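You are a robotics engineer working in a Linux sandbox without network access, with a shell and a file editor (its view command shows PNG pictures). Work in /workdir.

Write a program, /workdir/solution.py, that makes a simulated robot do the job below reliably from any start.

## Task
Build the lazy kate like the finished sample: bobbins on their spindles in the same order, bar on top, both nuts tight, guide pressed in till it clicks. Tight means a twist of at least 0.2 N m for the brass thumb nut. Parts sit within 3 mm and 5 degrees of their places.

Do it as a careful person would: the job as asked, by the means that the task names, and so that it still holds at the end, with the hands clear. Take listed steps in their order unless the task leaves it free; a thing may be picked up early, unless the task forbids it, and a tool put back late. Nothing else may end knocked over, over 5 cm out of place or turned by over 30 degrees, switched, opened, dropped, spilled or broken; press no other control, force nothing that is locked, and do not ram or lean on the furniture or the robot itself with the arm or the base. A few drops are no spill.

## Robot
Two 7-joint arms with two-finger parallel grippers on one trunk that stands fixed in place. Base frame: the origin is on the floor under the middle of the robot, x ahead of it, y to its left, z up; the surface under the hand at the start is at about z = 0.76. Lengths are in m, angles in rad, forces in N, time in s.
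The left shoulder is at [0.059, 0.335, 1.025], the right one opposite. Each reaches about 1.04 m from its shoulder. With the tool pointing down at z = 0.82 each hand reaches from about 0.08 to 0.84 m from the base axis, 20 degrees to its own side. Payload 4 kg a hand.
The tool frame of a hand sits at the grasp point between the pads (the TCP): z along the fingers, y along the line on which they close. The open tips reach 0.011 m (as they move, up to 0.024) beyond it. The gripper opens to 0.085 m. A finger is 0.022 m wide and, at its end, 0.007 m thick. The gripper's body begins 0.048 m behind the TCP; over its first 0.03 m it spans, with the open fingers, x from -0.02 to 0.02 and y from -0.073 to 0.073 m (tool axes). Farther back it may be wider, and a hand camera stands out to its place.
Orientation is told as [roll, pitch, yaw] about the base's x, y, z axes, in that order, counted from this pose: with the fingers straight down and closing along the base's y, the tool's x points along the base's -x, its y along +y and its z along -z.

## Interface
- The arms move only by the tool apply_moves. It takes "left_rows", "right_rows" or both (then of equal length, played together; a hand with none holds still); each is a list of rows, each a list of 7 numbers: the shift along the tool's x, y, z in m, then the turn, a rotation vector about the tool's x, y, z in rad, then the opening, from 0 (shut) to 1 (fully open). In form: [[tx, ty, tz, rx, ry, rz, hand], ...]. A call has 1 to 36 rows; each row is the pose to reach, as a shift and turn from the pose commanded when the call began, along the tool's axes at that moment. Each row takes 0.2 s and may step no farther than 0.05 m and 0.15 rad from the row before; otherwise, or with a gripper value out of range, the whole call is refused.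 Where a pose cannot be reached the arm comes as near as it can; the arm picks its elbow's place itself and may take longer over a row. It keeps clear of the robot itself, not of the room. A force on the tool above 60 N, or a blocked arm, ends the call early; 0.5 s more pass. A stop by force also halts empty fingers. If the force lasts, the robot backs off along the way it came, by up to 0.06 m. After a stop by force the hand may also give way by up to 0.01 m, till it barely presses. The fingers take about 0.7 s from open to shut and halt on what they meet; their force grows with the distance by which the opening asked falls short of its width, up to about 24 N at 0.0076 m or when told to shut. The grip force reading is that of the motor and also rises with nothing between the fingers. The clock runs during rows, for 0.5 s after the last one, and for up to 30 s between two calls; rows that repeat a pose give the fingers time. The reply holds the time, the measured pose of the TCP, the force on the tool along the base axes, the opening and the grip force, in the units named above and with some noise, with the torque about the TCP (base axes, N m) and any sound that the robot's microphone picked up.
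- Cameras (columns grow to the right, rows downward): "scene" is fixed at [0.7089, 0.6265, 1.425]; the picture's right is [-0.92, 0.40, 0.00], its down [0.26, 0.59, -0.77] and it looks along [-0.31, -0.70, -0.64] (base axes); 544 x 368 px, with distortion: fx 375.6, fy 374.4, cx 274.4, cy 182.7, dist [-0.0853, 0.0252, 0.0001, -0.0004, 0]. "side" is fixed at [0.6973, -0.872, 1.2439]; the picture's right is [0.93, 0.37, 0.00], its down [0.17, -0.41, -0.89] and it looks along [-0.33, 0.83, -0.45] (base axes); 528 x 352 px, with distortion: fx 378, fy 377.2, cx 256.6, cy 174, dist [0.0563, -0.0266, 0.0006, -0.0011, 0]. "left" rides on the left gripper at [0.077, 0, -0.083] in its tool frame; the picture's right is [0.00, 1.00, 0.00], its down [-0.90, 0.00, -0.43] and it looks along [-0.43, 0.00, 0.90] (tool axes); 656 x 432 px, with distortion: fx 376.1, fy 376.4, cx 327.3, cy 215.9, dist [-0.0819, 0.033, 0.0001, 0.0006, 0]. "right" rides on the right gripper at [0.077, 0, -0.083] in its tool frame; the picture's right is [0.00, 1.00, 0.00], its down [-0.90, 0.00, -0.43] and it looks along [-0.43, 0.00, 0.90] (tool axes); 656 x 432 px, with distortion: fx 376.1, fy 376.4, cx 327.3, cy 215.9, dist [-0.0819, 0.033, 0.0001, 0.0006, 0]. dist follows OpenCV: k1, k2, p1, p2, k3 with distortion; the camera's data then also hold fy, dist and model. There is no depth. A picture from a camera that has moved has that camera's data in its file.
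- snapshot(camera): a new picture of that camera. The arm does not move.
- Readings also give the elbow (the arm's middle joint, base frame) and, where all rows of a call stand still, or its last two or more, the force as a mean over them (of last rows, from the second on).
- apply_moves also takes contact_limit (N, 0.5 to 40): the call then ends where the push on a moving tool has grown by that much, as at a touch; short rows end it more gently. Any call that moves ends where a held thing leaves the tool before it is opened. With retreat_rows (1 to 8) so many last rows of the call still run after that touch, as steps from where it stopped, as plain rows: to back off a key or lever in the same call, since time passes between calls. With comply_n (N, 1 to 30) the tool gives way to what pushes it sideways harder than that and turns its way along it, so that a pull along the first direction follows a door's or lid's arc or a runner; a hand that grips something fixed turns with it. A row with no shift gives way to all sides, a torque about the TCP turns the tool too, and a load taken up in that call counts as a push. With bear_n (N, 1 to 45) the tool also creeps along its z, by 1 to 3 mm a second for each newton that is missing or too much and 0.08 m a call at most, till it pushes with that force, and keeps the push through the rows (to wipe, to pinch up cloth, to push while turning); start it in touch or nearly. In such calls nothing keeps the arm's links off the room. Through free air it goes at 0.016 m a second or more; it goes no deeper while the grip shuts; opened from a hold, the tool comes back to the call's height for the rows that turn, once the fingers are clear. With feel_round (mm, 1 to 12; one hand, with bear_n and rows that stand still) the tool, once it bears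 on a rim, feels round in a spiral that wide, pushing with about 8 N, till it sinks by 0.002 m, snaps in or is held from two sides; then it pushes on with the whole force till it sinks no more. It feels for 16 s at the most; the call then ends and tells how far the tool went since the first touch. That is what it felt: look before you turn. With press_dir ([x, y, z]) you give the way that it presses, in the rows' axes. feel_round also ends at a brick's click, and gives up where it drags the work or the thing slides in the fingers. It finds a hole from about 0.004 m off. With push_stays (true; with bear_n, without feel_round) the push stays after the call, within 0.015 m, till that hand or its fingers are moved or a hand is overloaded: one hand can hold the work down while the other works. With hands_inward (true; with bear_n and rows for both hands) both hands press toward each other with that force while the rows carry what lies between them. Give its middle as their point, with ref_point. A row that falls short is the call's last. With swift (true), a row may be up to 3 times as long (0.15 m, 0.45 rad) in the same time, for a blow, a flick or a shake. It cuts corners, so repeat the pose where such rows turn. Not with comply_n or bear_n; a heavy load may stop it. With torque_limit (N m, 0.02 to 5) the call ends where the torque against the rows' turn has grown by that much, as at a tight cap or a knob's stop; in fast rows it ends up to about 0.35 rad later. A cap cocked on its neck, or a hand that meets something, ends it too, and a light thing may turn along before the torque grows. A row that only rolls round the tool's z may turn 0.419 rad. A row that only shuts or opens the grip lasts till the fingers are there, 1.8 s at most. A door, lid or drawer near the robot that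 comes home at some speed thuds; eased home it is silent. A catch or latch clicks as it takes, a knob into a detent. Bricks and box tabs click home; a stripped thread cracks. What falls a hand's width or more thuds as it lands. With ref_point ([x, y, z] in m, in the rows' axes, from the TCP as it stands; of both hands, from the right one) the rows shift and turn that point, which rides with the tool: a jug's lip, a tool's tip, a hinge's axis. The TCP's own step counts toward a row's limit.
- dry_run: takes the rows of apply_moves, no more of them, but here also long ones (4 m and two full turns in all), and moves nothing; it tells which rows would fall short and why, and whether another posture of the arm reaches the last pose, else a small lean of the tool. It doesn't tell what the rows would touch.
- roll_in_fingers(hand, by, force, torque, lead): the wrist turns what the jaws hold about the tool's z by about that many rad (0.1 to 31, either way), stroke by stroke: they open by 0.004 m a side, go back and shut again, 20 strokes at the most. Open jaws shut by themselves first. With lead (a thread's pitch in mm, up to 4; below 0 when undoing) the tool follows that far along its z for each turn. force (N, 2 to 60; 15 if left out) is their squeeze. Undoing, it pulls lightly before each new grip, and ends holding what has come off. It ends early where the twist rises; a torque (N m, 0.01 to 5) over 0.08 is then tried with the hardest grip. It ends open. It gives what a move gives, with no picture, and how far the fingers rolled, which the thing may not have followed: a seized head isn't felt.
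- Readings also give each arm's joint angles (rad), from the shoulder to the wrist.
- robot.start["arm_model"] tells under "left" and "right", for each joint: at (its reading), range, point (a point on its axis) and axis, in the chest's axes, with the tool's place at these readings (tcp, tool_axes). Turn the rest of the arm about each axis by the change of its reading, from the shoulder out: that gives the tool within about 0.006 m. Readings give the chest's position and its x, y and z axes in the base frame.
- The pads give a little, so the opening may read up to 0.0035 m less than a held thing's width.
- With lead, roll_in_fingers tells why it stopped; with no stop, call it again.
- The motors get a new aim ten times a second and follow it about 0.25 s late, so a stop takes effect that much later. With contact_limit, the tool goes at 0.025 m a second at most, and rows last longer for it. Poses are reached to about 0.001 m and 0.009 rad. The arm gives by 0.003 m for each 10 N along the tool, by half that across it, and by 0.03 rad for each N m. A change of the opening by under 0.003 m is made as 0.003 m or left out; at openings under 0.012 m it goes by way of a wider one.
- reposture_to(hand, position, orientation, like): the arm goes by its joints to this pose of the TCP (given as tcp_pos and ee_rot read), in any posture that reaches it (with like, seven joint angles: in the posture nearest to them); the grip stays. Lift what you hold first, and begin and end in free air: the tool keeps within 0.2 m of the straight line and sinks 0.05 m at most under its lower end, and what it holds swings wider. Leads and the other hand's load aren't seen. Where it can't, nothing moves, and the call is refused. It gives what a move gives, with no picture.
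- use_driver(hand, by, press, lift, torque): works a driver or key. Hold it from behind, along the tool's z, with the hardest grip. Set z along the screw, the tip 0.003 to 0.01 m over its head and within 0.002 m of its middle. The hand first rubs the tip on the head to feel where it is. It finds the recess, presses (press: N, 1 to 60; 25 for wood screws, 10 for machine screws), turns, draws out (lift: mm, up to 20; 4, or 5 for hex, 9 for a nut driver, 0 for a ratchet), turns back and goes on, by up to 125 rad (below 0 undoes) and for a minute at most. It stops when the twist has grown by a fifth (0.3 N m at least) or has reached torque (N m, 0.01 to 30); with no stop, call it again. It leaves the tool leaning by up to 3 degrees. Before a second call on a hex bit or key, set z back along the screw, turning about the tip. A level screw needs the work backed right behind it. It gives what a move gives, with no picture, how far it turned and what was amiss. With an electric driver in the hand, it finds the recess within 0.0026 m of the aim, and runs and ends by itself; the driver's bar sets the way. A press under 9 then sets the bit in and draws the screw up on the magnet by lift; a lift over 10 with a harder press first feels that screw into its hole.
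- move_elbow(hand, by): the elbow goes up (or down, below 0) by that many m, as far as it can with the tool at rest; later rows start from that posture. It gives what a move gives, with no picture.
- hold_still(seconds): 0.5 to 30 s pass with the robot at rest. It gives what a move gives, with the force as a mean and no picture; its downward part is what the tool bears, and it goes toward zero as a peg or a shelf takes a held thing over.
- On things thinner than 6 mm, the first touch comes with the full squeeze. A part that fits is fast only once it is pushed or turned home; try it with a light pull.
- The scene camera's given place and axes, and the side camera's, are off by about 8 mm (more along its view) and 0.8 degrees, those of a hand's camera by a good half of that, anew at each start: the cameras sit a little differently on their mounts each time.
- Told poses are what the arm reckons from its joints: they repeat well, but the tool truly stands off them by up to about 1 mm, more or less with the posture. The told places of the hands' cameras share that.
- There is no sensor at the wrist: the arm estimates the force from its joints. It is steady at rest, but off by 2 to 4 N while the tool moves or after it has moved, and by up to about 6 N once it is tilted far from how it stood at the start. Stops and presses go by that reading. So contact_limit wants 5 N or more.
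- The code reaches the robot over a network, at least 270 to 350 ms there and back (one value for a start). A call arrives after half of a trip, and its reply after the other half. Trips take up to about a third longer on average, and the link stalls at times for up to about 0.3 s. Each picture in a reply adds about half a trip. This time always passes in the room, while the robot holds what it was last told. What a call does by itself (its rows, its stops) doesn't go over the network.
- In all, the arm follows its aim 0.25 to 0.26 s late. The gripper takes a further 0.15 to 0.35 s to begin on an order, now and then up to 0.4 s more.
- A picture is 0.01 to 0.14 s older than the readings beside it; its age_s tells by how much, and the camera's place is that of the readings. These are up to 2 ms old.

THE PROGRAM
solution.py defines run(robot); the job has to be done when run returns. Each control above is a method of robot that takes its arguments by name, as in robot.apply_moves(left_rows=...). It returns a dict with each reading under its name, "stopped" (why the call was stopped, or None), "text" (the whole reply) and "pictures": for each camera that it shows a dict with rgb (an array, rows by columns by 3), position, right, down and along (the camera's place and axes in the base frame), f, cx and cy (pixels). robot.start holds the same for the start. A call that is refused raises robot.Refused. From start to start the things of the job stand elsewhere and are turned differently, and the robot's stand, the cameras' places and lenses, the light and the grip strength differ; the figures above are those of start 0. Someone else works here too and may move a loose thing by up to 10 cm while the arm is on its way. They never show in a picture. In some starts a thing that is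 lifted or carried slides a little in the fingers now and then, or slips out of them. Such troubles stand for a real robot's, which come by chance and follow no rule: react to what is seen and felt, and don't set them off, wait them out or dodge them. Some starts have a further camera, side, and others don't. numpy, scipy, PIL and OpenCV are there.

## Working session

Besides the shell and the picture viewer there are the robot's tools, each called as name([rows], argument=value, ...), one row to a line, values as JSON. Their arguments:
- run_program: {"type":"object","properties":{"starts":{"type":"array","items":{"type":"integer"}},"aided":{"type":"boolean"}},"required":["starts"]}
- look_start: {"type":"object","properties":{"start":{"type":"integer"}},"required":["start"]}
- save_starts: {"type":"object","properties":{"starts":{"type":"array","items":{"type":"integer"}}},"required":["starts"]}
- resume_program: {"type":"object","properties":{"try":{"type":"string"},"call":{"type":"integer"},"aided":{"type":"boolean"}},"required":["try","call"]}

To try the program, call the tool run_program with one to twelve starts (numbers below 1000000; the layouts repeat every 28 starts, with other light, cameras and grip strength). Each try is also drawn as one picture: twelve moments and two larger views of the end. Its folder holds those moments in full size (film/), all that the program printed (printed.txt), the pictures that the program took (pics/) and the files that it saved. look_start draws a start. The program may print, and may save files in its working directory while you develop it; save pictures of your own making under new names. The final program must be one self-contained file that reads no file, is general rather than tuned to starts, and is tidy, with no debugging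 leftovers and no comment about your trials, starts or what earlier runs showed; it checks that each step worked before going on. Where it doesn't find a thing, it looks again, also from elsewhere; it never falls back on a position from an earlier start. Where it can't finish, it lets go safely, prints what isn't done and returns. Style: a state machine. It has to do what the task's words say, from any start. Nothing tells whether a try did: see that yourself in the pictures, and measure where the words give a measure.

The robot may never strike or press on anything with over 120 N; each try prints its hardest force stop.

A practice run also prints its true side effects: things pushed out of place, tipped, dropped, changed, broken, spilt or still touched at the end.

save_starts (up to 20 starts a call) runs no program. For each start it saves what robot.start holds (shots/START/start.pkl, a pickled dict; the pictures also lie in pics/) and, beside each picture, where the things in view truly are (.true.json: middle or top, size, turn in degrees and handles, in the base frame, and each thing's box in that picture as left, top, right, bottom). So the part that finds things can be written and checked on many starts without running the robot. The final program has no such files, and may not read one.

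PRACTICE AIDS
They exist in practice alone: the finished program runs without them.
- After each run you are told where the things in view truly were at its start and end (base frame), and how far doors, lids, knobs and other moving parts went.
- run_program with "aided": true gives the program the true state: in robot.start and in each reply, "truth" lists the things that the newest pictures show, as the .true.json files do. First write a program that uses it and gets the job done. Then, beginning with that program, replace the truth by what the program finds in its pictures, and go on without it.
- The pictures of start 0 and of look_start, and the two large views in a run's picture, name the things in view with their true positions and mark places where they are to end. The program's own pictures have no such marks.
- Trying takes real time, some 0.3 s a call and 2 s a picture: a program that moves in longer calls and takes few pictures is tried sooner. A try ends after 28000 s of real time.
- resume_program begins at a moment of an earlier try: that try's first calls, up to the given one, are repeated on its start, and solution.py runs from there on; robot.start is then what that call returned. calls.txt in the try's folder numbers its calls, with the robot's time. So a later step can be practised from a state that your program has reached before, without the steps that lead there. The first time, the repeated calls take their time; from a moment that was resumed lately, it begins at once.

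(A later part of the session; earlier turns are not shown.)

View /workdir/tmp/montage4_043.png

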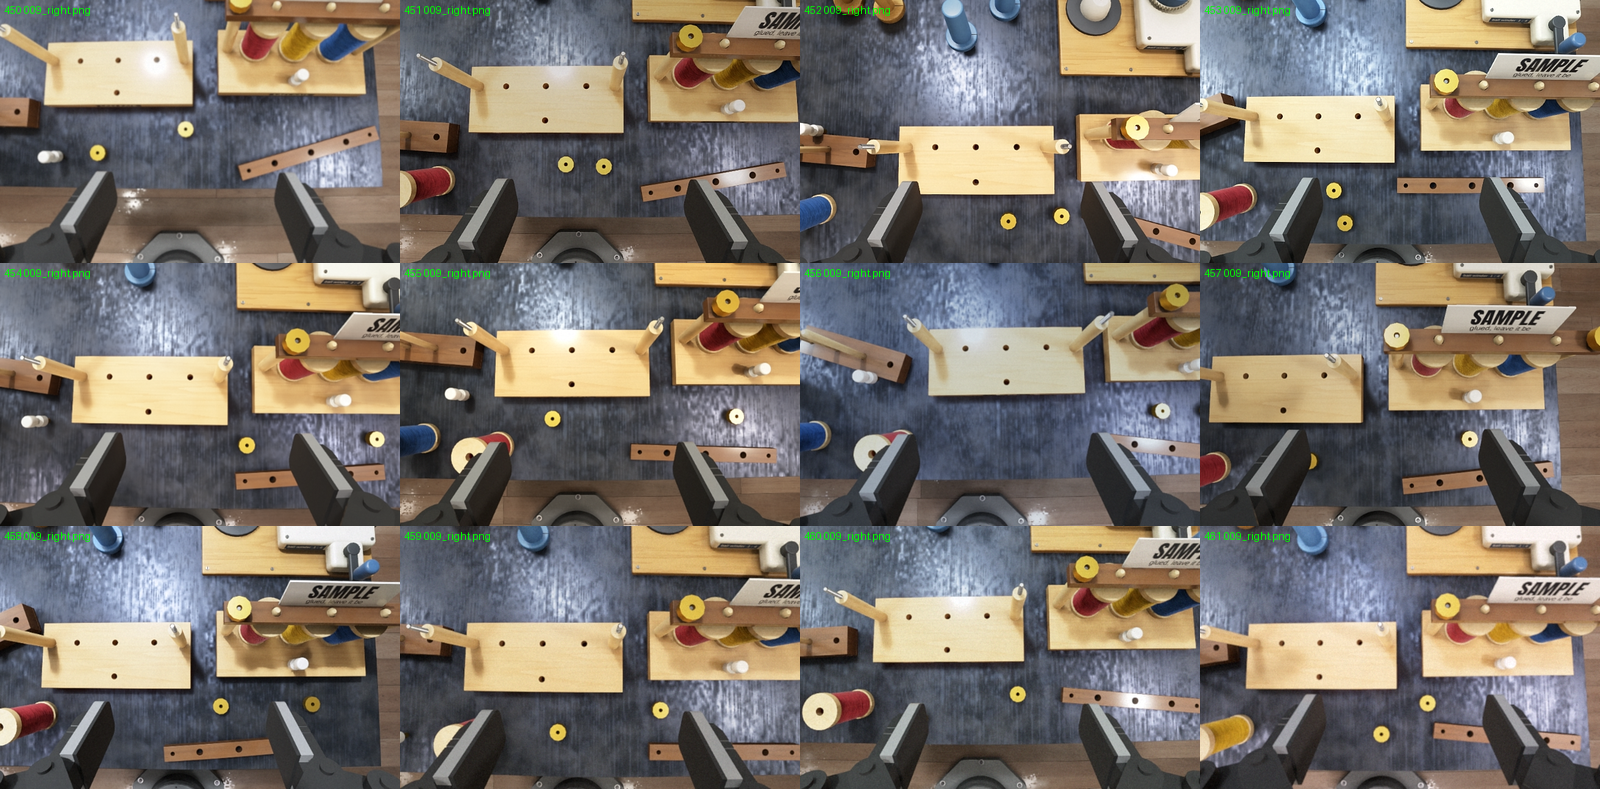

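```bash
cd /workdir && sed -n 60,620p solution.py
```

```text
def bearing(v):
    return float(np.arctan2(v[1], v[0]))


def at_height(p, z):
    return np.array([p[0], p[1], z])


def is_upright(pose):
    return abs(pose.R[2, 2]) > 0.7


def to_world(pose, points):
    return pose.p + np.asarray(points) @ pose.R.T


def to_local(pose, points):
    return (points - pose.p) @ pose.R


def compose(a, b):
    return Pose(to_world(a, b.p), a.R @ b.R)


def inverse(a):
    return Pose(-a.p @ a.R, a.R.T)


def shifted(pose, shift):
    return Pose(pose.p + shift, pose.R)


def nudged(pose, twist):
    return Pose(pose.p + twist[:3], turn(twist[3:]) @ pose.R)


def turned_about(pose, point, vector):
    R = turn(vector)
    return Pose(point + R @ (pose.p - point), R @ pose.R)


def turn_onto(a, b):
    """The least turn that takes one direction onto another."""
    return turn(unit(np.cross(a, b)) * np.arccos(np.clip(unit(a) @ unit(b), -1.0, 1.0)))


def jaw_axes(jaws, tilt):
    """Tool axes with the jaws along that line and the fingers down, but by tilt towards the camera's side."""
    ahead = unit(np.cross(UP, jaws))
    up = np.cross(jaws, ahead)
    return np.column_stack([np.cos(tilt) * ahead + np.sin(tilt) * up, jaws, np.sin(tilt) * ahead - np.cos(tilt) * up])


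def tool_axes(azimuth, tilt):
    return jaw_axes(np.cross(heading(azimuth), UP), tilt)


def drawn_up(tool, distance):
    """The tool pose raised as steeply as it can be without moving along the jaws."""
    return shifted(tool, distance * unit(UP - tool.R[2, 1] * tool.R[:, 1]))


def between(a, b, step, angle_step):
    """Poses after a up to b, evenly spaced."""
    w = turn_of(b.R @ a.R.T)
    n = max(1, int(np.ceil(max(norm(b.p - a.p) / step, norm(w) / angle_step))))
    return [Pose(a.p + (b.p - a.p) * k / n, turn(w * k / n) @ a.R) for k in range(1, n + 1)]


def along_route(route, step, angle_step):
    return [pose for a, b in zip(route, route[1:]) for pose in between(a, b, step, angle_step)]


# ---------------------------------------------------------------- shapes

CLOTH, DARK, PINE, BEECH = (70, 78, 100), (60, 35, 20), (240, 212, 160), (220, 188, 130)
BROWN, CREAM, BRASS, WHITE = (175, 115, 80), (245, 232, 210), (215, 180, 70), (235, 232, 228)
STEEL, DULL_BRASS, GLOSSY, SHADED = (170, 165, 160), (145, 110, 40), (320, 295, 240), (160, 125, 75)
UNKNOWN = (np.nan, np.nan, np.nan)


class Solid:
    """A box, or a cylinder along z, in the axes of the thing that it belongs to."""

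    def __init__(self, low, high, colour, is_round):
        self.centre, self.half = np.add(high, low) / 2, np.abs(np.subtract(high, low)) / 2
        self.colour, self.is_round = np.array(colour, float), is_round

    def moved(self, shift):
        return Solid(self.centre - self.half + shift, self.centre + self.half + shift, self.colour, self.is_round)

    def distance(self, points):
        q = np.abs(points - self.centre)
        if self.is_round:
            q = np.stack([np.hypot(q[..., 0], q[..., 1]), q[..., 2]], -1) - self.half[1:]
        else:
            q = q - self.half
        return norm(np.maximum(q, 0.0)) + np.minimum(q.max(-1), 0.0)

    def entry(self, origin, rays):
        """How far each ray (a column) runs before it enters; inf where it misses."""
        o = origin - self.centre
        with np.errstate(all="ignore"):
            a, b = (-self.half - o)[:, None] / rays, (self.half - o)[:, None] / rays
            near, far = np.minimum(a, b), np.maximum(a, b)
            if self.is_round:
                across = rays[0] ** 2 + rays[1] ** 2
                middle = -(o[:2] @ rays[:2]) / across
                span = np.sqrt(middle ** 2 - (o[:2] @ o[:2] - self.half[0] ** 2) / across)
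                near[0], far[0] = middle - span, middle + span
            near, far = near.max(0), far.min(0)
            return np.where((near <= far) & (near > 0), near, np.inf)

    def edges(self, eye, spacing):
        """Points and directions on every line that may show as an outline from the eye."""
        def line(middle, axis):
            n = int(np.clip(2 * self.half[axis] / spacing, 1, 24))
            along = np.eye(3)[axis]
            return middle + np.outer((2 * np.arange(n) + 1 - n) / n * self.half[axis], along), np.tile(along, (n, 1))

        if self.is_round:
            r, offset = self.half[0], eye - self.centre
            angles = np.linspace(0, 2 * np.pi, int(np.clip(2 * np.pi * r / spacing, 16, 48)), endpoint=False)
            ring = np.stack([np.cos(angles), np.sin(angles), 0 * angles], 1)
            ends = (-1, 1) if self.half[2] > 1e-4 else (0,)
            lines = [(r * ring + end * self.half[2] * UP, np.cross(UP, ring)) for end in ends]
            if norm(offset[:2]) > r and len(ends) > 1:
                graze = np.arccos(r / norm(offset[:2]))
                lines += [line(r * heading(bearing(offset) + side * graze), 2) for side in (-1, 1)]
        elif self.half[2] > 1e-4:
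            lines = [line(self.half * np.roll([0, a, b], axis), axis)
                     for axis in range(3) for a in (-1, 1) for b in (-1, 1)]
        else:
            lines = [line(self.half * np.eye(3)[1 - axis] * side, axis) for axis in range(2) for side in (-1, 1)]
        return np.vstack([p for p, _ in lines]) + self.centre, np.vstack([d for _, d in lines])

    def surface(self, spacing):
        ticks = [np.linspace(-1, 1, int(np.ceil(2 * h / spacing)) + 1) for h in self.half]
        grid = np.stack(np.meshgrid(*ticks), -1).reshape(-1, 3)
        grid = grid[np.abs(grid).max(1) == 1]
        if self.is_round:
            grid[:, :2] = unit(grid[:, :2]) * np.abs(grid[:, :2]).max(1, keepdims=True)
        return self.centre + grid * self.half

    def hull(self):
        return self.surface(0.008)


def block(x, y, z, colour=UNKNOWN):
    return Solid(*zip(x, y, z), colour, False)


def slab(x, y, thickness, colour):
    """A board whose top alone has a known colour, as its sides may lie in any shade."""
    return [block(x, y, (-1e-4, 0.0), colour), block(x, y, (-thickness, -1e-4))]


def rod(radius, z, colour=UNKNOWN, x=0.0, y=0.0):
    return Solid((x - radius, y - radius, z[0]), (x + radius, y + radius, z[1]), colour, True)


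def hole(radius, z, x=0.0, y=0.0):
    return rod(radius, (z - 5e-5, z + 5e-5), DARK, x, y)


SLOTS = (-PITCH, 0.0, PITCH)
STUDS = (-STUD_SPAN, STUD_SPAN)
STAND_SLOTS = (-0.075, -0.025, 0.025, 0.075)
FRAME = [*slab((-0.078, 0.035), (-0.13, 0.13), 0.025, PINE), *[rod(0.0091, (0.0, POST), BEECH, y=y) for y in STUDS]]
SHAPES = {
    "base": [*FRAME, *[rod(0.003, (POST, STUD), STEEL, y=y) for y in STUDS],
             *[hole(0.0048, 0.0, y=y) for y in SLOTS], hole(0.0048, 0.0, x=-GUIDE_AHEAD)],
    "sample": [*FRAME, rod(0.0095, (0.0, 0.04), WHITE, x=-GUIDE_AHEAD),
               block((-0.013, 0.013), (-0.13, 0.13), (POST, POST + 0.014), BROWN),
               *[rod(0.0135, (POST + 0.014, POST + 0.03), BRASS, y=y) for y in STUDS],
               block((0.0, 0.025), (-0.075, 0.075), (POST + 0.014, 0.16)),
               *[rod(0.026, (0.0, 0.098), y=y) for y in SLOTS]],
    "stand": slab((-0.025, 0.025), (-0.095, 0.095), STAND, BROWN),
    "spindle": [rod(0.005, (-0.0715, 0.03), BEECH), rod(0.005, (0.03, 0.0715), PINE),
                rod(0.003, (-0.074, 0.074), BEECH)],
    "bobbin": [rod(0.026, (0.04, 0.049), CREAM), rod(0.026, (-0.049, -0.04), CREAM),
               rod(0.024, (-0.04, 0.04)), hole(0.006, 0.049), hole(0.006, -0.049)],
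    "bar": [block((-0.013, 0.013), (-0.13, 0.13), (-0.007, 0.007), BROWN),
            *[hole(0.006, z, y=y) for y in SLOTS for z in (-0.007, 0.007)],
            *[hole(0.0038, z, y=y) for y in STUDS for z in (-0.007, 0.007)]],
    "nut": [rod(0.0133, (0.0078, 0.008), BRASS), rod(0.0133, (-0.0038, 0.0078), DULL_BRASS),
            rod(0.0133, (-0.004, -0.0038), BRASS), rod(0.008, (-0.0078, -0.004), DULL_BRASS),
            rod(0.008, (-0.008, -0.0078), BRASS), hole(0.003, 0.008), hole(0.003, -0.008)],
    "guide": [rod(0.0095, (0.013, 0.028), WHITE), rod(0.0095, (-0.012, 0.001), WHITE),
              rod(0.006, (0.003, 0.01), WHITE), rod(0.0085, (0.001, 0.003)), rod(0.0085, (0.01, 0.013)),
              rod(0.005, (-0.026, -0.012), BRASS), rod(0.003, (-0.028, -0.026), BRASS)],
}
HANGING_SPINDLE = [rod(0.005, (-0.0715, 0.02), SHADED), rod(0.005, (0.02, 0.074)), rod(0.003, (-0.074, 0.0), SHADED)]


def fallen_shape(kind, thread):
    """The part as it shows when it lies on its side, against the board too."""
    if kind == "bobbin":
        return [rod(0.024, (-0.04, 0.04), thread), *SHAPES[kind][:2], *SHAPES[kind][3:]]
    if kind == "nut":
        return [rod(0.0133, (-0.004, 0.0078), BRASS), rod(0.008, (-0.008, -0.004), BRASS),
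                rod(0.0133, (0.0078, 0.008), CLOTH)]
    return [rod(0.0047, (-0.073, 0.073), GLOSSY)] if kind == "spindle" else SHAPES[kind]


def finger_reach(width):
    """How far the fingertips stand beyond the TCP."""
    return 0.024 + 0.057 * (np.sqrt(1 - (width / 0.114 - 0.1) ** 2) - 0.995)


def gripper_shape(width):
    tip, gap = finger_reach(width), width / 2
    shape = [block((-0.02, 0.02), (-0.037, 0.037), (-0.105, -0.048)), rod(0.0375, (-0.14, -0.105)),
             rod(0.046, (-WRIST_TO_TCP, -0.14)), block((-0.055, -0.035), (-0.018, 0.018), (-0.125, -0.085)),
             block((0.062, 0.097), (-0.02, 0.02), (-0.125, -0.088)),
             block((0.04, 0.08), (-0.045, 0.045), (-0.165, -0.14))]
    for side in (-1, 1):
        shape += [block((-0.011, 0.011), (side * gap, side * (gap + 0.0075)), (tip - 0.02, tip)),
                  block((-0.011, 0.011), (side * gap, side * (gap + 0.0125)), (tip - 0.0375, tip - 0.02)),
                  block((-0.0135, 0.0135), (side * gap, side * (gap + 0.03)), (tip - 0.06, tip - 0.033)),
                  block((-0.0195, 0.0195), (side * 0.012, side * (0.062 + width / 6)), (-0.09, -0.044))]
    return shape


class Thing:
    """Something with a shape and a place."""

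    def __init__(self, kind, pose, solids=None):
        self.kind, self.pose = kind, pose
        self.solids = solids or SHAPES[kind]
        self.centres, halves = np.array([[solid.centre, solid.half] for solid in self.solids]).swapaxes(0, 1)
        self.radii, self.radius = norm(halves), norm(np.abs(self.centres) + halves).max()
        self.thread, self.room_wanted = None, 0.0

    def at(self, pose):
        return Thing(self.kind, pose, self.solids)

    def surface(self, spacing):
        return to_world(self.pose, np.vstack([solid.surface(spacing) for solid in self.solids]))

    def distance(self, points):
        local = to_local(self.pose, points)
        return np.min([s.distance(local) for s in self.solids], axis=0)


def lowest_point(thing):
    return thing.surface(0.01)[:, 2].min()


def first_hit(things, eye, rays):
    """For each ray the number of the solid that it meets first (-1 for none), and its colour."""
    depth, number, count = np.full(len(rays), np.inf), np.full(len(rays), -1), 0
    for thing in things:
        origin, local = to_local(thing.pose, eye), thing.pose.R.T @ rays.T
        offsets = thing.centres - origin
        aside = norm(offsets) ** 2 - np.maximum((offsets @ local).max(1), 0.0) ** 2
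        for i in np.flatnonzero(aside < thing.radii ** 2):
            entry = thing.solids[i].entry(origin, local)
            number[entry < depth] = count + i
            depth = np.minimum(depth, entry)
        count += len(thing.solids)
    return number, np.array([solid.colour for thing in things for solid in thing.solids] + [CLOTH])[number]


# ---------------------------------------------------------------- pictures

Outline = namedtuple("Outline", "points outward contrast")
Match = namedtuple("Match", "view outline edge normal found")
Fit = namedtuple("Fit", "pose share witnesses points")
BLOOM = 0.8
WORK_AREA = ((0.36, 0.90), (-0.66, 0.72))
UPRIGHT, LYING, TURNED_OVER = (turn([0.0, angle, 0.0]) for angle in (0.0, np.pi / 2, np.pi))


def hue_part(difference, share):
    """A difference of colours less that share of its grey, which changes with glare and shade."""
    return difference - share * difference.mean(-1, keepdims=True)


def outline_of(thing, eye, others, pixel):
    """The thing's colour edges as they show from the eye; pixel is the angle that one pixel spans."""
    spacing = 3 * pixel * norm(thing.pose.p - eye)
    lines = {i: solid.edges(to_local(thing.pose, eye), spacing)
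             for i, solid in enumerate(thing.solids) if np.isfinite(solid.colour[0])}
    owner = np.concatenate([np.full(len(points), i) for i, (points, _) in lines.items()])
    points, directions = (np.vstack(field) for field in zip(*lines.values()))
    rays = unit(to_world(thing.pose, points) - eye)
    across = unit(np.cross(rays, directions @ thing.pose.R.T))
    number, colour = first_hit([thing, *others], eye, np.vstack([rays - 0.6 * pixel * across,
                                                                 rays + 0.6 * pixel * across]))
    mine, colour = number.reshape(2, -1) == owner, colour.reshape(2, -1, 3)
    sign = np.where(mine[0], 1.0, -1.0)[:, None]
    difference = sign * (colour[0] - colour[1])
    keep = (mine[0] != mine[1]) & (np.nan_to_num(norm(hue_part(difference, 0.7))) > 40)
    return Outline(points[keep], (sign * across)[keep], difference[keep])


class View:
    """One picture of a hand camera, freed of distortion."""

    def __init__(self, picture, mount_error, gripper):
        self.K = np.array([[picture["f"], 0, picture["cx"]], [0, picture["fy"], picture["cy"]], [0, 0, 1.0]])
        self.rgb = cv2.undistort(np.asarray(picture["rgb"]), self.K, np.array(picture["dist"], float))
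        self.rgb = self.rgb.astype(np.float32)
        u, _, vt = np.linalg.svd(np.column_stack([picture["right"], picture["down"], picture["along"]]))
        self.told = Pose(np.array(picture["position"], float), u @ vt)
        self.mount_error, self.gripper = mount_error, gripper
        self.pixel, self.slack = 1 / self.K[0, 0], 0.001

    @property
    def camera(self):
        return compose(self.told, Pose(self.mount_error[:3], turn(self.mount_error[3:])))

    def project(self, points):
        q = to_local(self.camera, points) @ self.K.T
        return q[..., :2] / np.maximum(q[..., 2:], 1e-6)

    def contains(self, uv, margin=2):
        return ((uv >= margin) & (uv < np.array(self.rgb.shape[1::-1]) - 1 - margin)).all(-1)

    def sample(self, uv):
        uv = np.clip(uv, -9, 9999).astype(np.float32)
        return cv2.remap(self.rgb, uv[..., 0], uv[..., 1], cv2.INTER_LINEAR, borderMode=cv2.BORDER_REPLICATE)

    def uncovered(self, things, level, margin):
        """Where the picture is not filled, to within a margin, by what these things have above that level."""
        mask = np.ones(self.rgb.shape[:2], np.uint8)
        for points in (to_world(thing.pose, solid.hull) for thing in things for solid in thing.solids):
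            points = points[(points[:, 2] > level) & (to_local(self.camera, points)[:, 2] > 0.02)]
            if len(points) > 2:
                cv2.fillConvexPoly(mask, cv2.convexHull(self.project(points).astype(np.int32)), 0)
        return cv2.erode(mask, np.ones((2 * margin + 1,) * 2, np.uint8), borderValue=0)

    def outline(self, thing, others):
        outline = outline_of(thing, self.camera.p, [self.gripper, *others], self.pixel)
        seen = self.contains(self.project(to_world(thing.pose, outline.points)))
        return Outline(*[field[seen] for field in outline])

    def find_edges(self, pose, outline, reach):
        """Searches across the outline for the nearest strong edges of the right contrast."""
        uv = self.project(to_world(pose, outline.points))
        normal = unit((outline.outward @ self.camera.R)[:, :2])
        steps = np.arange(-reach - 1.0, reach + 1.1, 0.5)
        along = np.array([-1.5, 0.0, 1.5])[:, None, None, None] * (normal[:, ::-1] * [1, -1])[:, None]
        grid = (uv[:, None] + steps[:, None] * normal[:, None] + along).reshape(-1, len(steps), 2)
        weights = np.stack([unit(hue_part(outline.contrast, 0.5)), 1.3 * unit(hue_part(outline.contrast, 1.0))], -1)
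        level = self.sample(grid).reshape(3, len(uv), -1, 3) @ weights
        slopes = (level[:, :, :-2] - level[:, :, 2:]).max(-1)
        slope = slopes.mean(0)
        a, b, c = slope[:, :-2], slope[:, 1:-1], slope[:, 2:]
        offset = steps[2:-2] + 0.25 * (a - c) / np.minimum(a - 2 * b + c, -1e-6)
        straight = slopes.min(0)[:, 1:-1] > 0.45 * b
        merit = np.where((b >= a) & (b > c) & straight & (b > 7), b, 0) * np.exp(-(steps[2:-2] / (reach + 1)) ** 2)
        best = np.arange(len(uv)), merit.argmax(1)
        found = merit[best] > 0
        return Match(self, outline, uv + np.where(found, offset[best], 0)[:, None] * normal, normal, found)


def on_table(shift=0.02, yaw=0.2, height=0.0003, lean=0.001):
    """Spread of the six ways in which a thing at rest may be off its assumed place."""
    return np.diag([shift, shift, height, lean, lean, yaw])


def outlines(thing, views, others):
    """The views that show the thing, each with its outline."""
    shown = []
    for view in views:
        offset = to_local(view.camera, thing.pose.p)
        if offset[2] > 0.02 and view.contains(view.project(thing.pose.p), -thing.radius / view.pixel / norm(offset)):
            shown.append((view, view.outline(thing, others)))
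    return [(view, outline) for view, outline in shown if len(outline.points) >= 8]


def match(thing, views, others, reach):
    return [view.find_edges(thing.pose, outline, reach) for view, outline in outlines(thing, views, others)]


def misfit(pose, m):
    """Pixels by which the outline misses each found edge, their change with the thing's pose, and the bright side."""
    points, normal, camera = to_world(pose, m.outline.points[m.found]), m.normal[m.found], m.view.camera
    q = to_local(camera, points)
    slope = np.column_stack([normal, -(normal * q[:, :2]).sum(1) / q[:, 2]]) / (m.view.pixel * q[:, 2:]) @ camera.R.T
    return (((m.view.project(points) - m.edge[m.found]) * normal).sum(1),
            np.hstack([slope, np.cross(points - pose.p, slope)]), np.sign(m.outline.contrast[m.found].sum(1)))


def improve(x, misses, scale):
    """A few robust Gauss-Newton steps on the misfits of some views, in each of which bright things may bloom."""
    for _ in range(5):
        stiffness, pull = np.eye(len(x)), -x
        for miss, change, bright in misses(x):
            weight = 1 / (1 + (miss / scale) ** 2) ** 2 / (0.1 + len(miss) / 200)
            bloom = weight * bright / np.sqrt(weight.sum() + BLOOM ** -2)
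            weighted = change.T * weight - np.outer(change.T @ bloom, bloom)
            stiffness, pull = stiffness + weighted @ change, pull - weighted @ miss
        x = x + np.linalg.solve(stiffness, pull)
    return x


def judge(pose, matches, misfits):
    """The share of the outline that is borne out, where views that bear out little count less."""
    good = np.array([(np.abs(miss) < 1.2).sum() for miss, _, _ in misfits])
    points = np.array([len(m.found) for m in matches])
    witness = good > 0.45 * points
    weight = np.where(witness | (len(matches) < 3), 1.0, 0.5)
    return Fit(pose, weight @ good / max(30, weight @ points), int(witness.sum()), points.sum())


def fit(thing, views, others, freedom, reaches):
    """Moves the thing's outline onto the pictures' edges, along the columns of freedom and by each view's slack."""
    shown = outlines(thing, views, others)
    common = np.hstack([freedom, np.zeros((6, 3 * len(shown)))])
    ways = {view: common.copy() for view, _ in shown}
    for i, view in enumerate(ways if len(shown) > 1 else ()):
        ways[view][:3, 6 + 3 * i:9 + 3 * i] = view.slack * np.eye(3)

    def place(x, way=common):
        return nudged(thing.pose, way @ x)

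    def misses(x):
        for m in matches:
            miss, change, bright = misfit(place(x, ways[m.view]), m)
            yield miss, change @ ways[m.view], bright

    x = drawn_at = np.zeros(common.shape[1])
    for reach in reaches:
        if norm(common @ (x - drawn_at) * [1, 1, 1, 0.1, 0.1, 0.1]) > 0.003:
            shown, drawn_at = outlines(thing.at(place(x)), ways, others), x
        matches = [view.find_edges(place(x, ways[view]), outline, reach) for view, outline in shown]
        if sum(m.found.sum() for m in matches) < 8:
            return Fit(thing.pose, 0.0, 0, sum(len(m.found) for m in matches))
        x = improve(x, misses, 0.6 * reach)
    return judge(place(x), matches, misses(x))


def as_pairs(numbers):
    return np.stack([numbers.real, numbers.imag], -1).astype(np.float32)


def edge_fields(views, plane, colour, known):
    """The edges that the views agree on in a level plane: where this colour sets in, and (at twice the angle) any."""
    level, eye = plane[0, 0, 2], plane.mean((0, 1)) + 9 * UP
    below = [thing for thing in known if lowest_point(thing) < level]
    backdrop = first_hit(below, eye, unit(plane.reshape(-1, 3) - eye))[1].reshape(plane.shape).astype(np.float32)
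    is_plain = norm(cv2.blur(backdrop, (5, 5)) - backdrop) < 1
    weights = np.where(is_plain[..., None], unit(hue_part(colour - backdrop, 0.5)), 0.0).astype(np.float32)
    fields, looks = np.zeros((2, *plane.shape[:2]), np.complex64), np.zeros(plane.shape[:2], np.float32)
    for view in views:
        uv = view.project(plane).astype(np.float32)
        clear = view.uncovered([view.gripper], level, 7) & view.uncovered(known, level, 2)
        seen = cv2.remap(clear, uv, None, cv2.INTER_NEAREST)
        flat = cv2.GaussianBlur(cv2.remap(cv2.blur(view.rgb, (2, 2)), uv, None, cv2.INTER_LINEAR), (0, 0), 0.8)
        slope = np.gradient(flat, axis=0) + 1j * np.gradient(flat, axis=1)
        onset, change = (slope * weights).sum(-1), (hue_part(slope, 0.5) ** 2).sum(-1)
        fields += seen * np.array([onset / (np.abs(onset) + 6), change / (np.abs(change) + 20)])
        looks += seen
    return as_pairs(fields / (looks + 2))


def candidates(thing, levels, views, known, area, count):
    """Likely places of a thing that rests like this one, from its outline in the planes of those levels."""
    def best_places(power):
        best, best_yaw = np.zeros(ground.shape[:2]), np.zeros(ground.shape[:2])
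        for yaw in [0.0] if is_round else np.arange(-span, span, min(2.2 / half, 0.2)):
            patterns = np.zeros((len(levels) + 1, 2 * half + 1, 2 * half + 1, 2), np.float32)
            np.add.at(patterns, (layer, *np.round(turn(yaw * UP)[:2] @ points.T / cell).astype(int) + half),
                      as_pairs((inward * np.exp(1j * yaw)) ** power / sum(layer >= 0)))
            score = sum(cv2.matchTemplate(pair[power - 1], pattern, cv2.TM_CCORR)
                        for pair, pattern in zip(fields, patterns))
            best_yaw[score > best] = yaw
            best = np.maximum(best, score)
        peaks = np.argwhere((best == cv2.dilate(best, np.ones((9, 9), np.uint8))) & (best > 0.1))
        return [Pose(at_height(ground[peak], thing.pose.p[2]), turn(best_yaw[peak] * UP) @ thing.pose.R)
                for peak in sorted(map(tuple, peaks), key=lambda peak: -best[peak])[:count]]

    cell = 0.0035 if thing.radius > 0.09 else 0.002
    ticks = [np.arange(low, high, cell) for low, high in area]
    ground = np.stack(np.meshgrid(*ticks, [0.0], indexing="ij"), -1)[:, :, 0]
    colour, half = thing.solids[0].colour, int(thing.radius / cell) + 2
    fields = [np.pad(edge_fields(views, ground + level * UP, colour, known), [(0,), (half,), (half,), (0,)])
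              for level in levels]

    floor = PINE if lowest_point(thing) > TABLE + 0.02 else CLOTH
    outline = outline_of(thing, thing.pose.p + 3 * UP, [Thing("floor", HERE, [rod(1.0, (0.0, 0.1), floor)])], 0.0003)
    points = outline.points @ thing.pose.R.T
    inward = -outline.outward @ [1, 1j, 0] * np.sign(outline.contrast @ hue_part(colour - floor, 0.5))
    gaps = np.abs(thing.pose.p[2] + points[:, 2:] - levels)
    layer = np.where(gaps.min(1) < 0.011, gaps.argmin(1), -1)
    is_round = thing.solids[0].is_round and thing.pose.R[2, 2] ** 2 > 0.5
    span = np.pi if thing.kind in ("base", "sample", "guide", "nut") or len(levels) > 1 else np.pi / 2
    return unlike(filter(None, itertools.chain(*itertools.zip_longest(best_places(1), best_places(2)))))


def unlike(poses):
    """The poses less those that repeat an earlier one."""
    kept = []
    for pose in poses:
        if all(norm(pose.p - other.p) > 0.004 or norm(turn_of(pose.R @ other.R.T)) > 0.25 for other in kept):
            kept.append(pose)
    return kept


def fit_singly(base, views):
    """The base fitted in each view by itself, for cameras whose mounts are not known well."""
    return [fit(base, [view], [], on_table(height=0.008, lean=0.01), (14, 10, 7, 3, 2)) for view in views]


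def calibrate(mount_error, base, views):
    """Finds how the camera sits on its mount from views of the base; gives the fit of the base."""
    spread, freedom = np.array([0.004, 0.004, 0.006, 0.008, 0.008, 0.008]), on_table(height=0.0007)

    def place(x):
        mount_error[:] = spread * x[:6]
        return nudged(base.pose, freedom @ x[6:])

    def misses(x):
        pose = place(x)
        for m in matches:
            miss, change, bright = misfit(pose, m)
            shift, spin = change[:, :3], change[:, 3:] + np.cross(pose.p - m.view.camera.p, change[:, :3])
            by_mount = -np.hstack([shift @ m.view.told.R, spin @ m.view.told.R]) * spread
            yield miss, np.hstack([by_mount, change @ freedom]), bright

    matches = [m for view, found in zip(views, fit_singly(base, views)) if found.share > 0.6
               for m in match(base.at(found.pose), [view], [], 2)]
    if len(matches) < 2:
        return Fit(base.pose, 0.0, 0, 0)
    x = improve(np.append(mount_error / spread, np.zeros(6)), misses, 30.0)
    for scale, reach in ((3.0, 5), (2.0, 3), (1.2, 2), (0.8, 2)):
        x = improve(x, misses, scale)
        matches = match(base.at(place(x)), views, [], reach)
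    return judge(place(x), matches, misses(x))


def thread_colour(pose, views, others):
    """The colour of the thread of a bobbin that stands or lies there."""
    bobbin, samples = Thing("bobbin", pose), []
    for view in views:
        aims = to_world(pose, bobbin.solids[2].surface(0.008) * [0.7, 0.7, 0.8])
        number, _ = first_hit([bobbin, view.gripper, *others], view.camera.p, unit(aims - view.camera.p))
        uv = view.project(aims)
        uv = uv[(number == 2) & view.contains(uv)]
        if len(uv):
            samples.append(view.sample(uv[None])[0])
    if sum(map(len, samples)) < 15:
        return None
    colours = np.vstack(samples)
    return np.median(200 * unit(colours), axis=0)


# ---------------------------------------------------------------- arms

NEAREST, FARTHEST = 0.28, 0.727
READY_JOINTS = [-0.3, -0.08, 0.1, 1.86, -0.2, 0.96, 0.55]
READINGS_ZERO = np.diag([-1.0, 1.0, -1.0])


class FellShort(StepFailed):
    """The arm could not follow."""
```

```bash
cd /workdir && sed -n 620,1080p solution.py
```

```text
    """The arm could not follow."""


class Arm:
    """One arm: its readings, the pose last commanded, and moves in base coordinates."""

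    def __init__(self, robot, name):
        self.robot, self.name = robot, name
        side = 1.0 if name == "left" else -1.0
        self.shoulder = np.array(robot.start["chest position"]) + [0.06, 0.335 * side, 0.0]
        self.ready = Pose(np.array([0.44, 0.45 * side, 1.10]), tool_axes(0.0, CAMERA_PITCH))
        self.side = side
        self.reading = robot.start
        self.aim, self.opening = self.pose, self.width
        self.mount_error = np.zeros(6)
        self.held = None
        self.heard = ""

    @property
    def pose(self):
        R = Rotation.from_euler("xyz", self.reading[self.name + "_ee_rot"]).as_matrix()
        return Pose(np.array(self.reading[self.name + "_tcp_pos"]), R @ READINGS_ZERO)

    @property
    def width(self):
        return self.reading[self.name + "_gripper_width"]

    @property
    def gripper(self):
        return Thing("gripper", self.pose, gripper_shape(self.width))

    @property
    def wrist(self):
        """The wrist with the room that the robot keeps round it."""
        return Thing("wrist", self.pose, [rod(0.08, (-WRIST_TO_TCP - 0.07, -0.1))])

    @property
    def load(self):
        return self.held.at(compose(self.pose, self.held.pose))

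    @property
    def downward(self):
        return (-UP @ self.aim.R).tolist()

    def rows(self, poses):
        hand = float(np.clip(self.opening / FULL_OPENING, 0.0, 1.0))
        p, R = self.aim
        return [[*map(float, (q.p - p) @ R), *map(float, turn_of(R.T @ q.R)), hand] for q in poses]

    def play(self, poses, **options):
        """Runs one row for each pose; tells whether a touch or a twist stopped it."""
        for i in range(0, len(poses), 36):
            chunk = poses[i:i + 36]
            self.reading = self.robot.apply_moves(**{self.name + "_rows": self.rows(chunk)}, **options)
            stopped, short = self.reading["stopped"], "out of reach" in self.reading["text"]
            self.heard += str(self.reading.get("heard", ""))
            self.aim = self.pose if stopped or short or "bear_n" in options else chunk[-1]
            if self.held and self.opening == 0 and ("left the tool" in str(stopped) or self.width < 0.004):
                kind, self.held = self.held.kind, None
                raise StepFailed(f"the {kind} slipped out of the fingers")
            if short and norm(self.pose.p - chunk[-1].p) + 0.1 * norm(turn_of(self.pose.R @ chunk[-1].R.T)) > 0.004:
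                raise FellShort(f"the {self.name} hand fell short")
            if stopped and not options:
                raise StepFailed(f"the {self.name} hand met something")
            if stopped:
                return True
        return False

    def move(self, goal, step=0.03, **options):
        return self.play(between(self.aim, goal, step, 0.1), **options)

    def travel(self, poses):
        """Goes through free air, and there draws the tracked command to what is measured."""
        self.play([*poses, poses[-1]])
        error = np.append(self.pose.p - self.aim.p, turn_of(self.pose.R @ self.aim.R.T))
        self.aim = nudged(self.aim, error * (0.5 if norm(error[:3]) < 0.002 else 1.0))

    def settle(self, goal, point):
        """Goes to the goal and corrects until the point, which rides with the tool, stands right."""
        for _ in range(4):
            self.travel(between(self.aim, goal, 0.01, 0.05))
            if norm((to_world(self.pose, to_local(goal, point)) - point)[:2]) < 0.0004:
                break

    def rise(self, height):
        """Goes up by that much, or as far as the arm can."""
        with contextlib.suppress(FellShort):
            self.travel(between(self.aim, self.within_reach(drawn_up(self.aim, height)), 0.012, 0.1))

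    def bear_down(self, force, **options):
        self.play([self.aim] * 15, bear_n=force, press_dir=self.downward, **options)

    def grip(self, opening):
        self.opening = opening
        self.play([self.aim, self.aim])

    def reposture(self):
        """Goes by the joints to the ready pose and posture, if the robot finds a way."""
        angles = Rotation.from_matrix(self.ready.R @ READINGS_ZERO).as_euler("xyz")
        with contextlib.suppress(self.robot.Refused):
            self.reading = self.robot.reposture_to(hand=self.name, position=self.ready.p.tolist(),
                                                   orientation=angles.tolist(), like=READY_JOINTS)
        self.aim = self.pose

    @property
    def is_contorted(self):
        return np.abs(np.subtract(self.reading[self.name + "_joint angles"], READY_JOINTS)).max() > 0.9

    def keep_elbow_up(self):
        if self.reading[self.name + "_elbow"][2] < 1.15 and norm(self.to_wrist(self.aim)) < 0.62:
            self.reading = self.robot.move_elbow(hand=self.name, by=0.2)

    def look(self):
        picture = self.robot.snapshot(camera=self.name)["pictures"][self.name]
        return View(picture, self.mount_error, self.gripper)

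    def can_follow(self, poses):
        rows = self.rows(poses[::-(len(poses) // 36 + 1)][::-1])
        return "would fall short" not in self.robot.dry_run(**{self.name + "_rows": rows})["text"]

    def to_wrist(self, pose):
        return pose.p - WRIST_TO_TCP * pose.R[:, 2] - self.shoulder

    def wrist_angles(self, pose):
        """Bend of the wrist and twist of the hand for this pose, with the elbow straight up."""
        reach, line = norm(self.to_wrist(pose)), unit(self.to_wrist(pose))
        hinge = unit(np.cross(UP, line))
        cosine = (reach ** 2 + FOREARM ** 2 - UPPER_ARM ** 2) / (2 * reach * FOREARM)
        forearm = turn(hinge * np.arccos(np.clip(cosine, -1.0, 1.0))) @ line
        y, z = pose.R[:, 1], pose.R[:, 2]
        carried = turn_onto(forearm, z) @ hinge
        return np.arccos(np.clip(forearm @ z, -1.0, 1.0)), np.arctan2(np.cross(carried, -y) @ z, -carried @ y)

    def strain(self, pose):
        """How awkward the pose is for this arm; inf where it is out of reach."""
        reach = norm(self.to_wrist(pose))
        if not NEAREST <= reach <= FARTHEST:
            return np.inf
        bend, twist = self.wrist_angles(pose)
        if bend > 1.85 or abs(twist) > 2.6:
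            return np.inf
        near_trunk = max(0.0, 0.4 - reach) + max(0.0, 0.3 - norm((self.shoulder + self.to_wrist(pose))[:2]))
        return 0.12 * twist ** 2 + 15 * max(0.0, reach - 0.67) + 100 * max(0.0, reach - 0.71) + 12 * near_trunk

    def within_reach(self, pose, margin=0.0):
        """The pose, shifted level towards or away from the shoulder as far as that is needed."""
        wrist = self.to_wrist(pose)
        level = np.sqrt(max(np.clip(norm(wrist), NEAREST + margin, FARTHEST - margin) ** 2 - wrist[2] ** 2, 0.0))
        return shifted(pose, (level - norm(wrist[:2])) * heading(bearing(wrist)))


def view_pose(target, azimuth, tilt, distance, lead=0.17):
    """Tool pose whose camera has the target at that distance, by the angle lead above its axis."""
    R, slope = tool_axes(azimuth, tilt), tilt - CAMERA_PITCH + lead
    sight = np.sin(slope) * heading(azimuth) - np.cos(slope) * UP
    return Pose(target - distance * sight - R @ CAMERA_PLACE, R)


# ---------------------------------------------------------------- planning

Plan = namedtuple("Plan", "arm part part_pose opening grasp goal purpose")
GRIP_WIDTH = {"spindle": 0.010, "bobbin": 0.052, "bar": 0.026, "nut": 0.0265, "guide": 0.019}
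PINCHES = {"spindle": (0.044, 0.058, 0.02, 0.0), "bobbin": (0.027, 0.0), "nut": (0.002,),
           "guide": (0.014, 0.022, -0.009)}
SHALLOW, DEEP = 0.005, 0.018
ENTRY = {"spindle": 0.020, "bobbin": 0.128, "bar": 0.027, "nut": 0.007, "guide": 0.016}
HOVER, SLIDE = 0.007, 0.024
APPROACH, DRAG = 0.07, 0.045
STROKE_STEP = 0.14
ALL_ROUND = np.arange(-np.pi, np.pi, np.pi / 12)
CELL, CORNER = 0.004, np.array([0.0, -1.0])


@functools.lru_cache(maxsize=64)
def gripper_points(width):
    shape = gripper_shape(width)
    return np.vstack([solid.surface(0.014 if i < 6 else 0.007) for i, solid in enumerate(shape)])


def clearance(points, poses, things, enough=0.04):
    """Least distance between the things and points that ride with each of the poses."""
    cloud = np.vstack([to_world(pose, points) for pose in poses])
    least = enough
    for thing in things:
        near = cloud[norm(cloud - thing.pose.p) < thing.radius + least]
        if len(near):
            least = min(least, thing.distance(near).min())
    return least


def crowding(gap):
    return np.inf if gap < 0.0005 else 2.5 * np.exp(-gap / 0.005)


def by_cost(options):
    return sorted(options, key=lambda option: option[0])


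def ranked(options, complete):
    """Completes (cost, option) pairs that come cheapest first, which adds to their cost, and gives them in order."""
    done = []
    for cost, option in itertools.chain(options, [(np.inf, None)]):
        while done and done[0][0] < cost:
            yield done.pop(0)
        if cost == np.inf:
            return
        further_cost, completed = complete(option)
        done = by_cost([*done, (cost + further_cost, completed)])


def cheapest(options, further_cost):
    """Of (cost, option) pairs the one whose cost is least once its further cost is added."""
    return next(ranked(by_cost(options), lambda option: (further_cost(option), option)), (np.inf, None))


def long_axis(kind, pose):
    return pose.R[:, 1 if kind == "bar" else 2]


def grasp_styles(part):
    """Ways to take the part, with their costs: its pose as counted, the pinched point, how deep, and tool axes."""
    kind, pose = part.kind, part.pose
    ends = [pose] if kind in ("guide", "nut") else [pose, Pose(pose.p, pose.R @ TURNED_OVER)]
    pose = max(ends, key=lambda end: end.R[2, 2])
    if kind == "bar":
        lines = (pose.R[:, 0], -pose.R[:, 0]) if is_upright(pose) else ()
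        for jaws, along, side, tilt in itertools.product(lines, (0.0, 0.034, 0.06, 0.09, 0.118), (1, -1),
                                                         (0.3, 0.55, 0.75, 0.95)):
            pinch = to_world(pose, [0.0, side * along, 0.0])
            yield 12 * along + 1.5 * (tilt - 0.3), (pose, pinch, SHALLOW, [jaw_axes(jaws, tilt)])
    elif is_upright(pose):
        depth, best_tilt = (SHALLOW, 0.35) if kind == "nut" else (DEEP, 0.5)
        for tilt in (0.2, 0.35, 0.5, 0.62, 0.78, 0.95):
            all_round = [tool_axes(azimuth, tilt) for azimuth in ALL_ROUND]
            yield 2.5 * abs(tilt - best_tilt), (pose, to_world(pose, PINCHES[kind][0] * UP), depth, all_round)
    else:
        rolls = (0.0, 0.3, -0.3, 0.55, -0.55) if kind == "bobbin" else (0.0, 0.2, -0.2)
        for pose, sign, roll in itertools.product(ends, (1, -1), rolls):
            jaws = turn(roll * pose.R[:, 2]) @ unit(np.cross(sign * pose.R[:, 2], UP))
            depth = DEEP if kind == "bobbin" and roll == 0 else SHALLOW
            for height, tilt in itertools.product(PINCHES[kind], (-0.9, -0.7, -0.5, -0.3, 0.0, 0.3, 0.6, 0.9)):
                cost = 20 * abs(height - PINCHES[kind][0]) + abs(tilt + 0.5) + 3 * abs(roll)
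                yield cost, (pose, to_world(pose, height * UP), depth, [jaw_axes(jaws, tilt)])
        if kind == "spindle":
            yield from skew_styles(ends)


def skew_styles(ends):
    """Ways to take a spindle that lies crosswise far off: the pads swing its long end towards the robot."""
    for end, height, skew in itertools.product(ends, PINCHES["spindle"][:2], (0.5, -0.5, 0.8, -0.8, 1.05, -1.05)):
        pinch = to_world(end, height * UP)
        swung = turned_about(end, pinch, skew * UP)
        for tilt in (0.5, 0.7, 0.9, 1.05) if swung.p[0] < end.p[0] - 0.015 else ():
            R = tool_axes(bearing(swung.R[:, 2]), tilt)
            yield 1.1 + abs(skew) + tilt + 20 * height, (swung, pinch, SHALLOW, [R])


def grasp_pose(pinch, depth, R, width, floor):
    """Tool pose with the pinched point that deep between the pads, or less, to keep the fingertips off the floor."""
    tip = finger_reach(width)
    tool = Pose(pinch - R @ [-0.009 * R[2, 0] * (depth == SHALLOW), 0.0, tip - depth], R)
    lowest = tool.p[2] + tip * R[2, 2] - 0.011 * abs(R[2, 0]) - (width / 2 + 0.0075) * abs(R[2, 1])
    return drawn_up(tool, max(0.0, floor + min(0.003, 0.15 * width) - lowest) / norm(R[:2, 1]))


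def seated_poses(kind, in_hand, seat):
    """(cost, tool pose) for each way that the held part may be turned on its seat; the bar may lean a little."""
    if kind != "bar":
        return [(0.0, compose(turned_about(seat, seat.p, spin * UP), inverse(in_hand))) for spin in ALL_ROUND]
    underside = seat.p - 0.007 * UP
    return [(40 * abs(lean), turned_about(compose(turned_about(seat, seat.p, spin * UP), inverse(in_hand)),
                                          underside, lean * seat.R[:, 1]))
            for spin in (0.0, np.pi) for lean in (0.0, 0.025, -0.025, 0.05, -0.05, 0.075, -0.075)]


def release_opening(kind):
    return GRIP_WIDTH[kind] + (0.007 if kind == "bobbin" else 0.012)


def release_rise(kind, seated, things):
    """How far short of its seat the part is let go, for the fingers to stay clear, and their clearance."""
    points = gripper_points(release_opening(kind))
    gap = -1.0
    for rise in (0.0, 0.015, 0.03, 0.045) if kind == "bobbin" else (0.0,):
        gap = clearance(points, [shifted(seated, z * UP) for z in rise + np.arange(0, 0.08, 0.015)], things)
        if gap > 0.003:
            break
    return rise, gap


def plan_seating(arm, kind, in_hand, seat, things, present=None):
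    """The cost and the best tool pose at the seat for a part held like this, with little turn from the present."""
    def first_cost(seated):
        change = norm(turn_of(seated.R @ present.R.T)) if present else 0.0
        return arm.strain(seated) + arm.strain(shifted(seated, (ENTRY[kind] + HOVER) * UP)) + 0.5 * (change > 0.15)

    def further_cost(seated):
        rise, gap = release_rise(kind, seated, things)
        lowest = to_world(seated, gripper_points(release_opening(kind)))[:, 2].min() + rise
        return 30 * rise + crowding(gap) + (np.inf if lowest < TABLE + (0.002 if present else 0.009) else 0.0)

    return cheapest([(cost + first_cost(seated), seated) for cost, seated in seated_poses(kind, in_hand, seat)],
                    further_cost)


def plan_grasps(arms, part, others, most=np.inf):
    """Ways to take the part, as plans without a goal, with their costs, the easiest first."""
    def crowding_at(plan):
        points = gripper_points(plan.opening)
        if to_world(plan.grasp, points)[:, 2].min() < TABLE:
            return np.inf
        way = [drawn_up(plan.grasp, z) for z in np.linspace(0, APPROACH, 6)]
        return crowding(clearance(points, way, others) - part.room_wanted)

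    def best_of(style):
        arm, part_pose, pinch, depth, tool_turns = style
        options, skew = [], norm(np.cross(part_pose.R[:, 2], part.pose.R[:, 2]))
        span = (width + 0.022 * skew) / np.sqrt(1 - skew ** 2)
        if skew > 0.1 and clearance(part.at(part_pose).surface(0.01) + 0.003 * UP, [HERE], others) < 0.001:
            return np.inf, None
        for R in tool_turns:
            grasp = grasp_pose(pinch, depth, R, width, floor)
            if (R[2, 1] ** 2 < 0.01) or to_local(grasp, pinch)[2] < finger_reach(width) - 0.002:
                strain = arm.strain(grasp) + arm.strain(drawn_up(grasp, APPROACH))
                options += [(strain + extra, Plan(arm, part, part_pose, span + margin, grasp, None, "seat"))
                            for margin, extra in ((0.02, 0.0), (0.009, 0.5))]
        return cheapest(options, crowding_at)

    floor, width = lowest_point(part), GRIP_WIDTH[part.kind]
    return ranked(by_cost((cost, (arm, *style)) for cost, style in grasp_styles(part) for arm in arms if cost < most),
                  best_of)


def plan_transfers(arms, part, seat, others, most=np.inf):
    """Ways to take the part from where it is to the seat, with their costs, the easiest first."""
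    def with_seating(plan):
        cost, seated = plan_seating(plan.arm, part.kind, compose(inverse(plan.grasp), plan.part_pose), seat, others)
        return cost, plan._replace(goal=seated)

    return ranked(plan_grasps(arms, part, others, most), with_seating)


def resting_turns(plan):
    """Turns of the hand after which the part can be let go on the table."""
    kind, jaws = plan.part.kind, plan.grasp.R[:, 1]
    level = turn_onto(jaws, jaws * [1, 1, 0])
    axis, jaws = level @ long_axis(kind, plan.part_pose), level @ jaws
    restings = {"bobbin": (0.0, 1.0, 0.5, -0.5), "nut": (0.0, 1.0, 0.5)}.get(kind, (0.0, 1.0))
    tips = wrap(np.arctan2(axis[2], axis @ np.cross(jaws, UP)) - np.pi * np.array(restings))
    return [turn(tip * jaws) @ level for tip in tips if abs(tip) < 1.8]


def plan_layings(arms, part, others, spots, edge):
    """Ways to set the part down on one of the spots, each in another pose, with their costs, the easiest first."""
    def with_room(option):
        plan, laid = option
        key = np.append(laid.p, 0.1 * long_axis(part.kind, laid))
        points, load = gripper_points(plan.opening), part.at(laid).surface(0.01)
        if any(norm(key - other) < 0.03 for other in taken) or load[:, 0].min() < edge + 0.025:
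            return np.inf, None
        gap = min(clearance(points, [plan.goal], others), clearance(load, [HERE], others))
        if gap < 0.008:
            return np.inf, None
        taken.append(key)
        return crowding(gap - 0.005), option

    options, taken = [], []
    for cost, plan in itertools.islice(plan_grasps(arms, part, others), 16):
        for R in resting_turns(plan):
            middle = (TABLE - lowest_point(part.at(Pose(np.zeros(3), R @ plan.part_pose.R)))) * UP
            tool = Pose(middle + R @ (plan.grasp.p - plan.part_pose.p), R @ plan.grasp.R)
            drop = max(0.0, TABLE + 0.001 - to_world(tool, gripper_points(plan.opening))[:, 2].min())
            for spin, spot in itertools.product(ALL_ROUND[::2], spots) if drop < 0.007 else ():
                place = Pose(at_height(spot, 0.0), turn(spin * UP))
                goal = compose(place, shifted(tool, drop * UP))
                laid = compose(place, Pose(middle, R @ plan.part_pose.R))
                effort = 2 * norm(spot - part.pose.p) + 0.3 * abs(spin) + 100 * drop + 2 * (not is_upright(laid))
                options.append((cost + effort + plan.arm.strain(goal), (plan._replace(goal=goal, purpose="lay"), laid)))
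    return ranked(by_cost(options), with_room)


def plan_detours(arms, part, seat, others, spots, edge):
    """Ways to set the part down such that it can be taken to the seat from there, the easiest first."""
    def with_onward(option):
        plan, laid = option
        return next(plan_transfers(arms, part.at(laid), seat, others, 0.7), (np.inf,))[0], plan

    return ranked(itertools.islice(plan_layings(arms, part, others, spots, edge), 24), with_onward)


def touching(point, azimuth, tilt):
    """Tool pose with the lower edge of the shut fingertips on the point."""
    R = tool_axes(azimuth, tilt)
    return Pose(point - R @ [-0.011, 0.0, finger_reach(0.0)], R)


def plan_drags(arms, part, others, edge):
    """Ways to draw the part into the open with shut fingertips on its top, with their costs, the easiest first."""
    def with_room(plan):
        way = between(plan.grasp, plan.goal, 0.012, 1.0) + [drawn_up(plan.grasp, z) for z in (0.0, 0.02, 0.04, 0.07)]
        wrist = points[points[:, 2] < -0.1]
        return crowding(min(clearance(points, way, others), clearance(wrist, way, others) - 0.015)), plan

    points, load, axis, options = gripper_points(0.0), part.surface(0.005), long_axis(part.kind, part.pose), []
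    top = load[load[:, 2] > load[:, 2].max() - 0.002].mean(0)
    fixed = [thing for thing in others if thing.kind != "nut"]
    for way in map(heading, ALL_ROUND):
        gaps = [clearance(load + share * DRAG * way, [HERE], fixed, 0.03) for share in (0.3, 0.6, 1.0)]
        if min(gaps) < -0.002 or load[:, 0].min() + DRAG * way[0] < edge + 0.03:
            continue
        along = abs(axis @ way)
        cost = 100 * (0.03 - gaps[-1]) + (10 * along if part.kind == "bar" else 1 - along)
        cost += 3 * way[0] * (top[0] > edge + TABLE_AHEAD + 0.08)
        for arm, azimuth, tilt in itertools.product(arms, ALL_ROUND, (0.1, 0.35, 0.6, 0.85)):
            start = touching(top + (-0.008 if part.kind == "nut" else 0.003) * way, azimuth, tilt)
            plan = Plan(arm, part, part.pose, 0.0, start, shifted(start, DRAG * way), "drag")
            options.append((cost + tilt + arm.strain(plan.grasp) + arm.strain(plan.goal), plan))
    return ranked(by_cost(options), with_room)


def plan_stroke(arm, nut, things):
    """The longest run of tool poses, clockwise round the nut, in which the hand can turn it."""
    points, floor = gripper_points(release_opening("nut")), lowest_point(nut)
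    pinch, ahead, best = nut.pose.p + PINCHES["nut"][0] * UP, bearing(nut.pose.p - arm.shoulder), []
    for tilt in (0.25, 0.35, 0.45, 0.55):
        poses = [grasp_pose(pinch, SHALLOW, tool_axes(ahead + aside, tilt), GRIP_WIDTH["nut"], floor)
                 for aside in np.arange(1.4, -1.41, -STROKE_STEP)]
        free = [arm.strain(shifted(pose, 0.04 * UP)) < 1.0 and clearance(points, [pose], things) > 0.0015
                for pose in poses]
        for is_free, group in itertools.groupby(zip(free, poses), key=lambda pair: pair[0]):
            stroke = [pose for _, pose in group]
            if is_free and len(stroke) > len(best) + 1:
                best = stroke
    return best


def by_way_of(arm, start, goal):
    """The two poses, with one between them where the hand would otherwise roll round the wrong way."""
    if abs(arm.wrist_angles(start)[1] - arm.wrist_angles(goal)[1]) < 2.4:
        return [start, goal]
    middle = (start.p + goal.p) / 2
    return [start, Pose(middle, tool_axes(bearing(middle - arm.shoulder), 0.6)), goal]


def cells(points):
    return tuple(np.moveaxis(np.clip((points[..., :2] - CORNER) / CELL, 0, 499).astype(int), -1, 0))


def relief(things):
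    """Map of the heights to clear, with room for a part that slides in the fingers and more round the tippy guide."""
    heights = np.full((500, 500), TABLE + 0.014, np.float32)
    for thing in things:
        points = thing.pose.p + (thing.surface(CELL) - thing.pose.p) * (2.0 if thing.kind == "guide" else 1.0)
        np.maximum.at(heights, cells(points), points[:, 2] + SLIDE)
    return cv2.dilate(heights, cv2.getStructuringElement(cv2.MORPH_ELLIPSE, (9, 9)))


def plan_carry(arm, goal, things, edge):
    """Poses, if any, that take the held part to the goal low and where a fall would leave it within reach."""
    start, heights, load = arm.aim, relief(things), arm.held.surface(0.007)
    keys = Rotation.from_matrix([pose.R for pose in by_way_of(arm, start, goal)])
```

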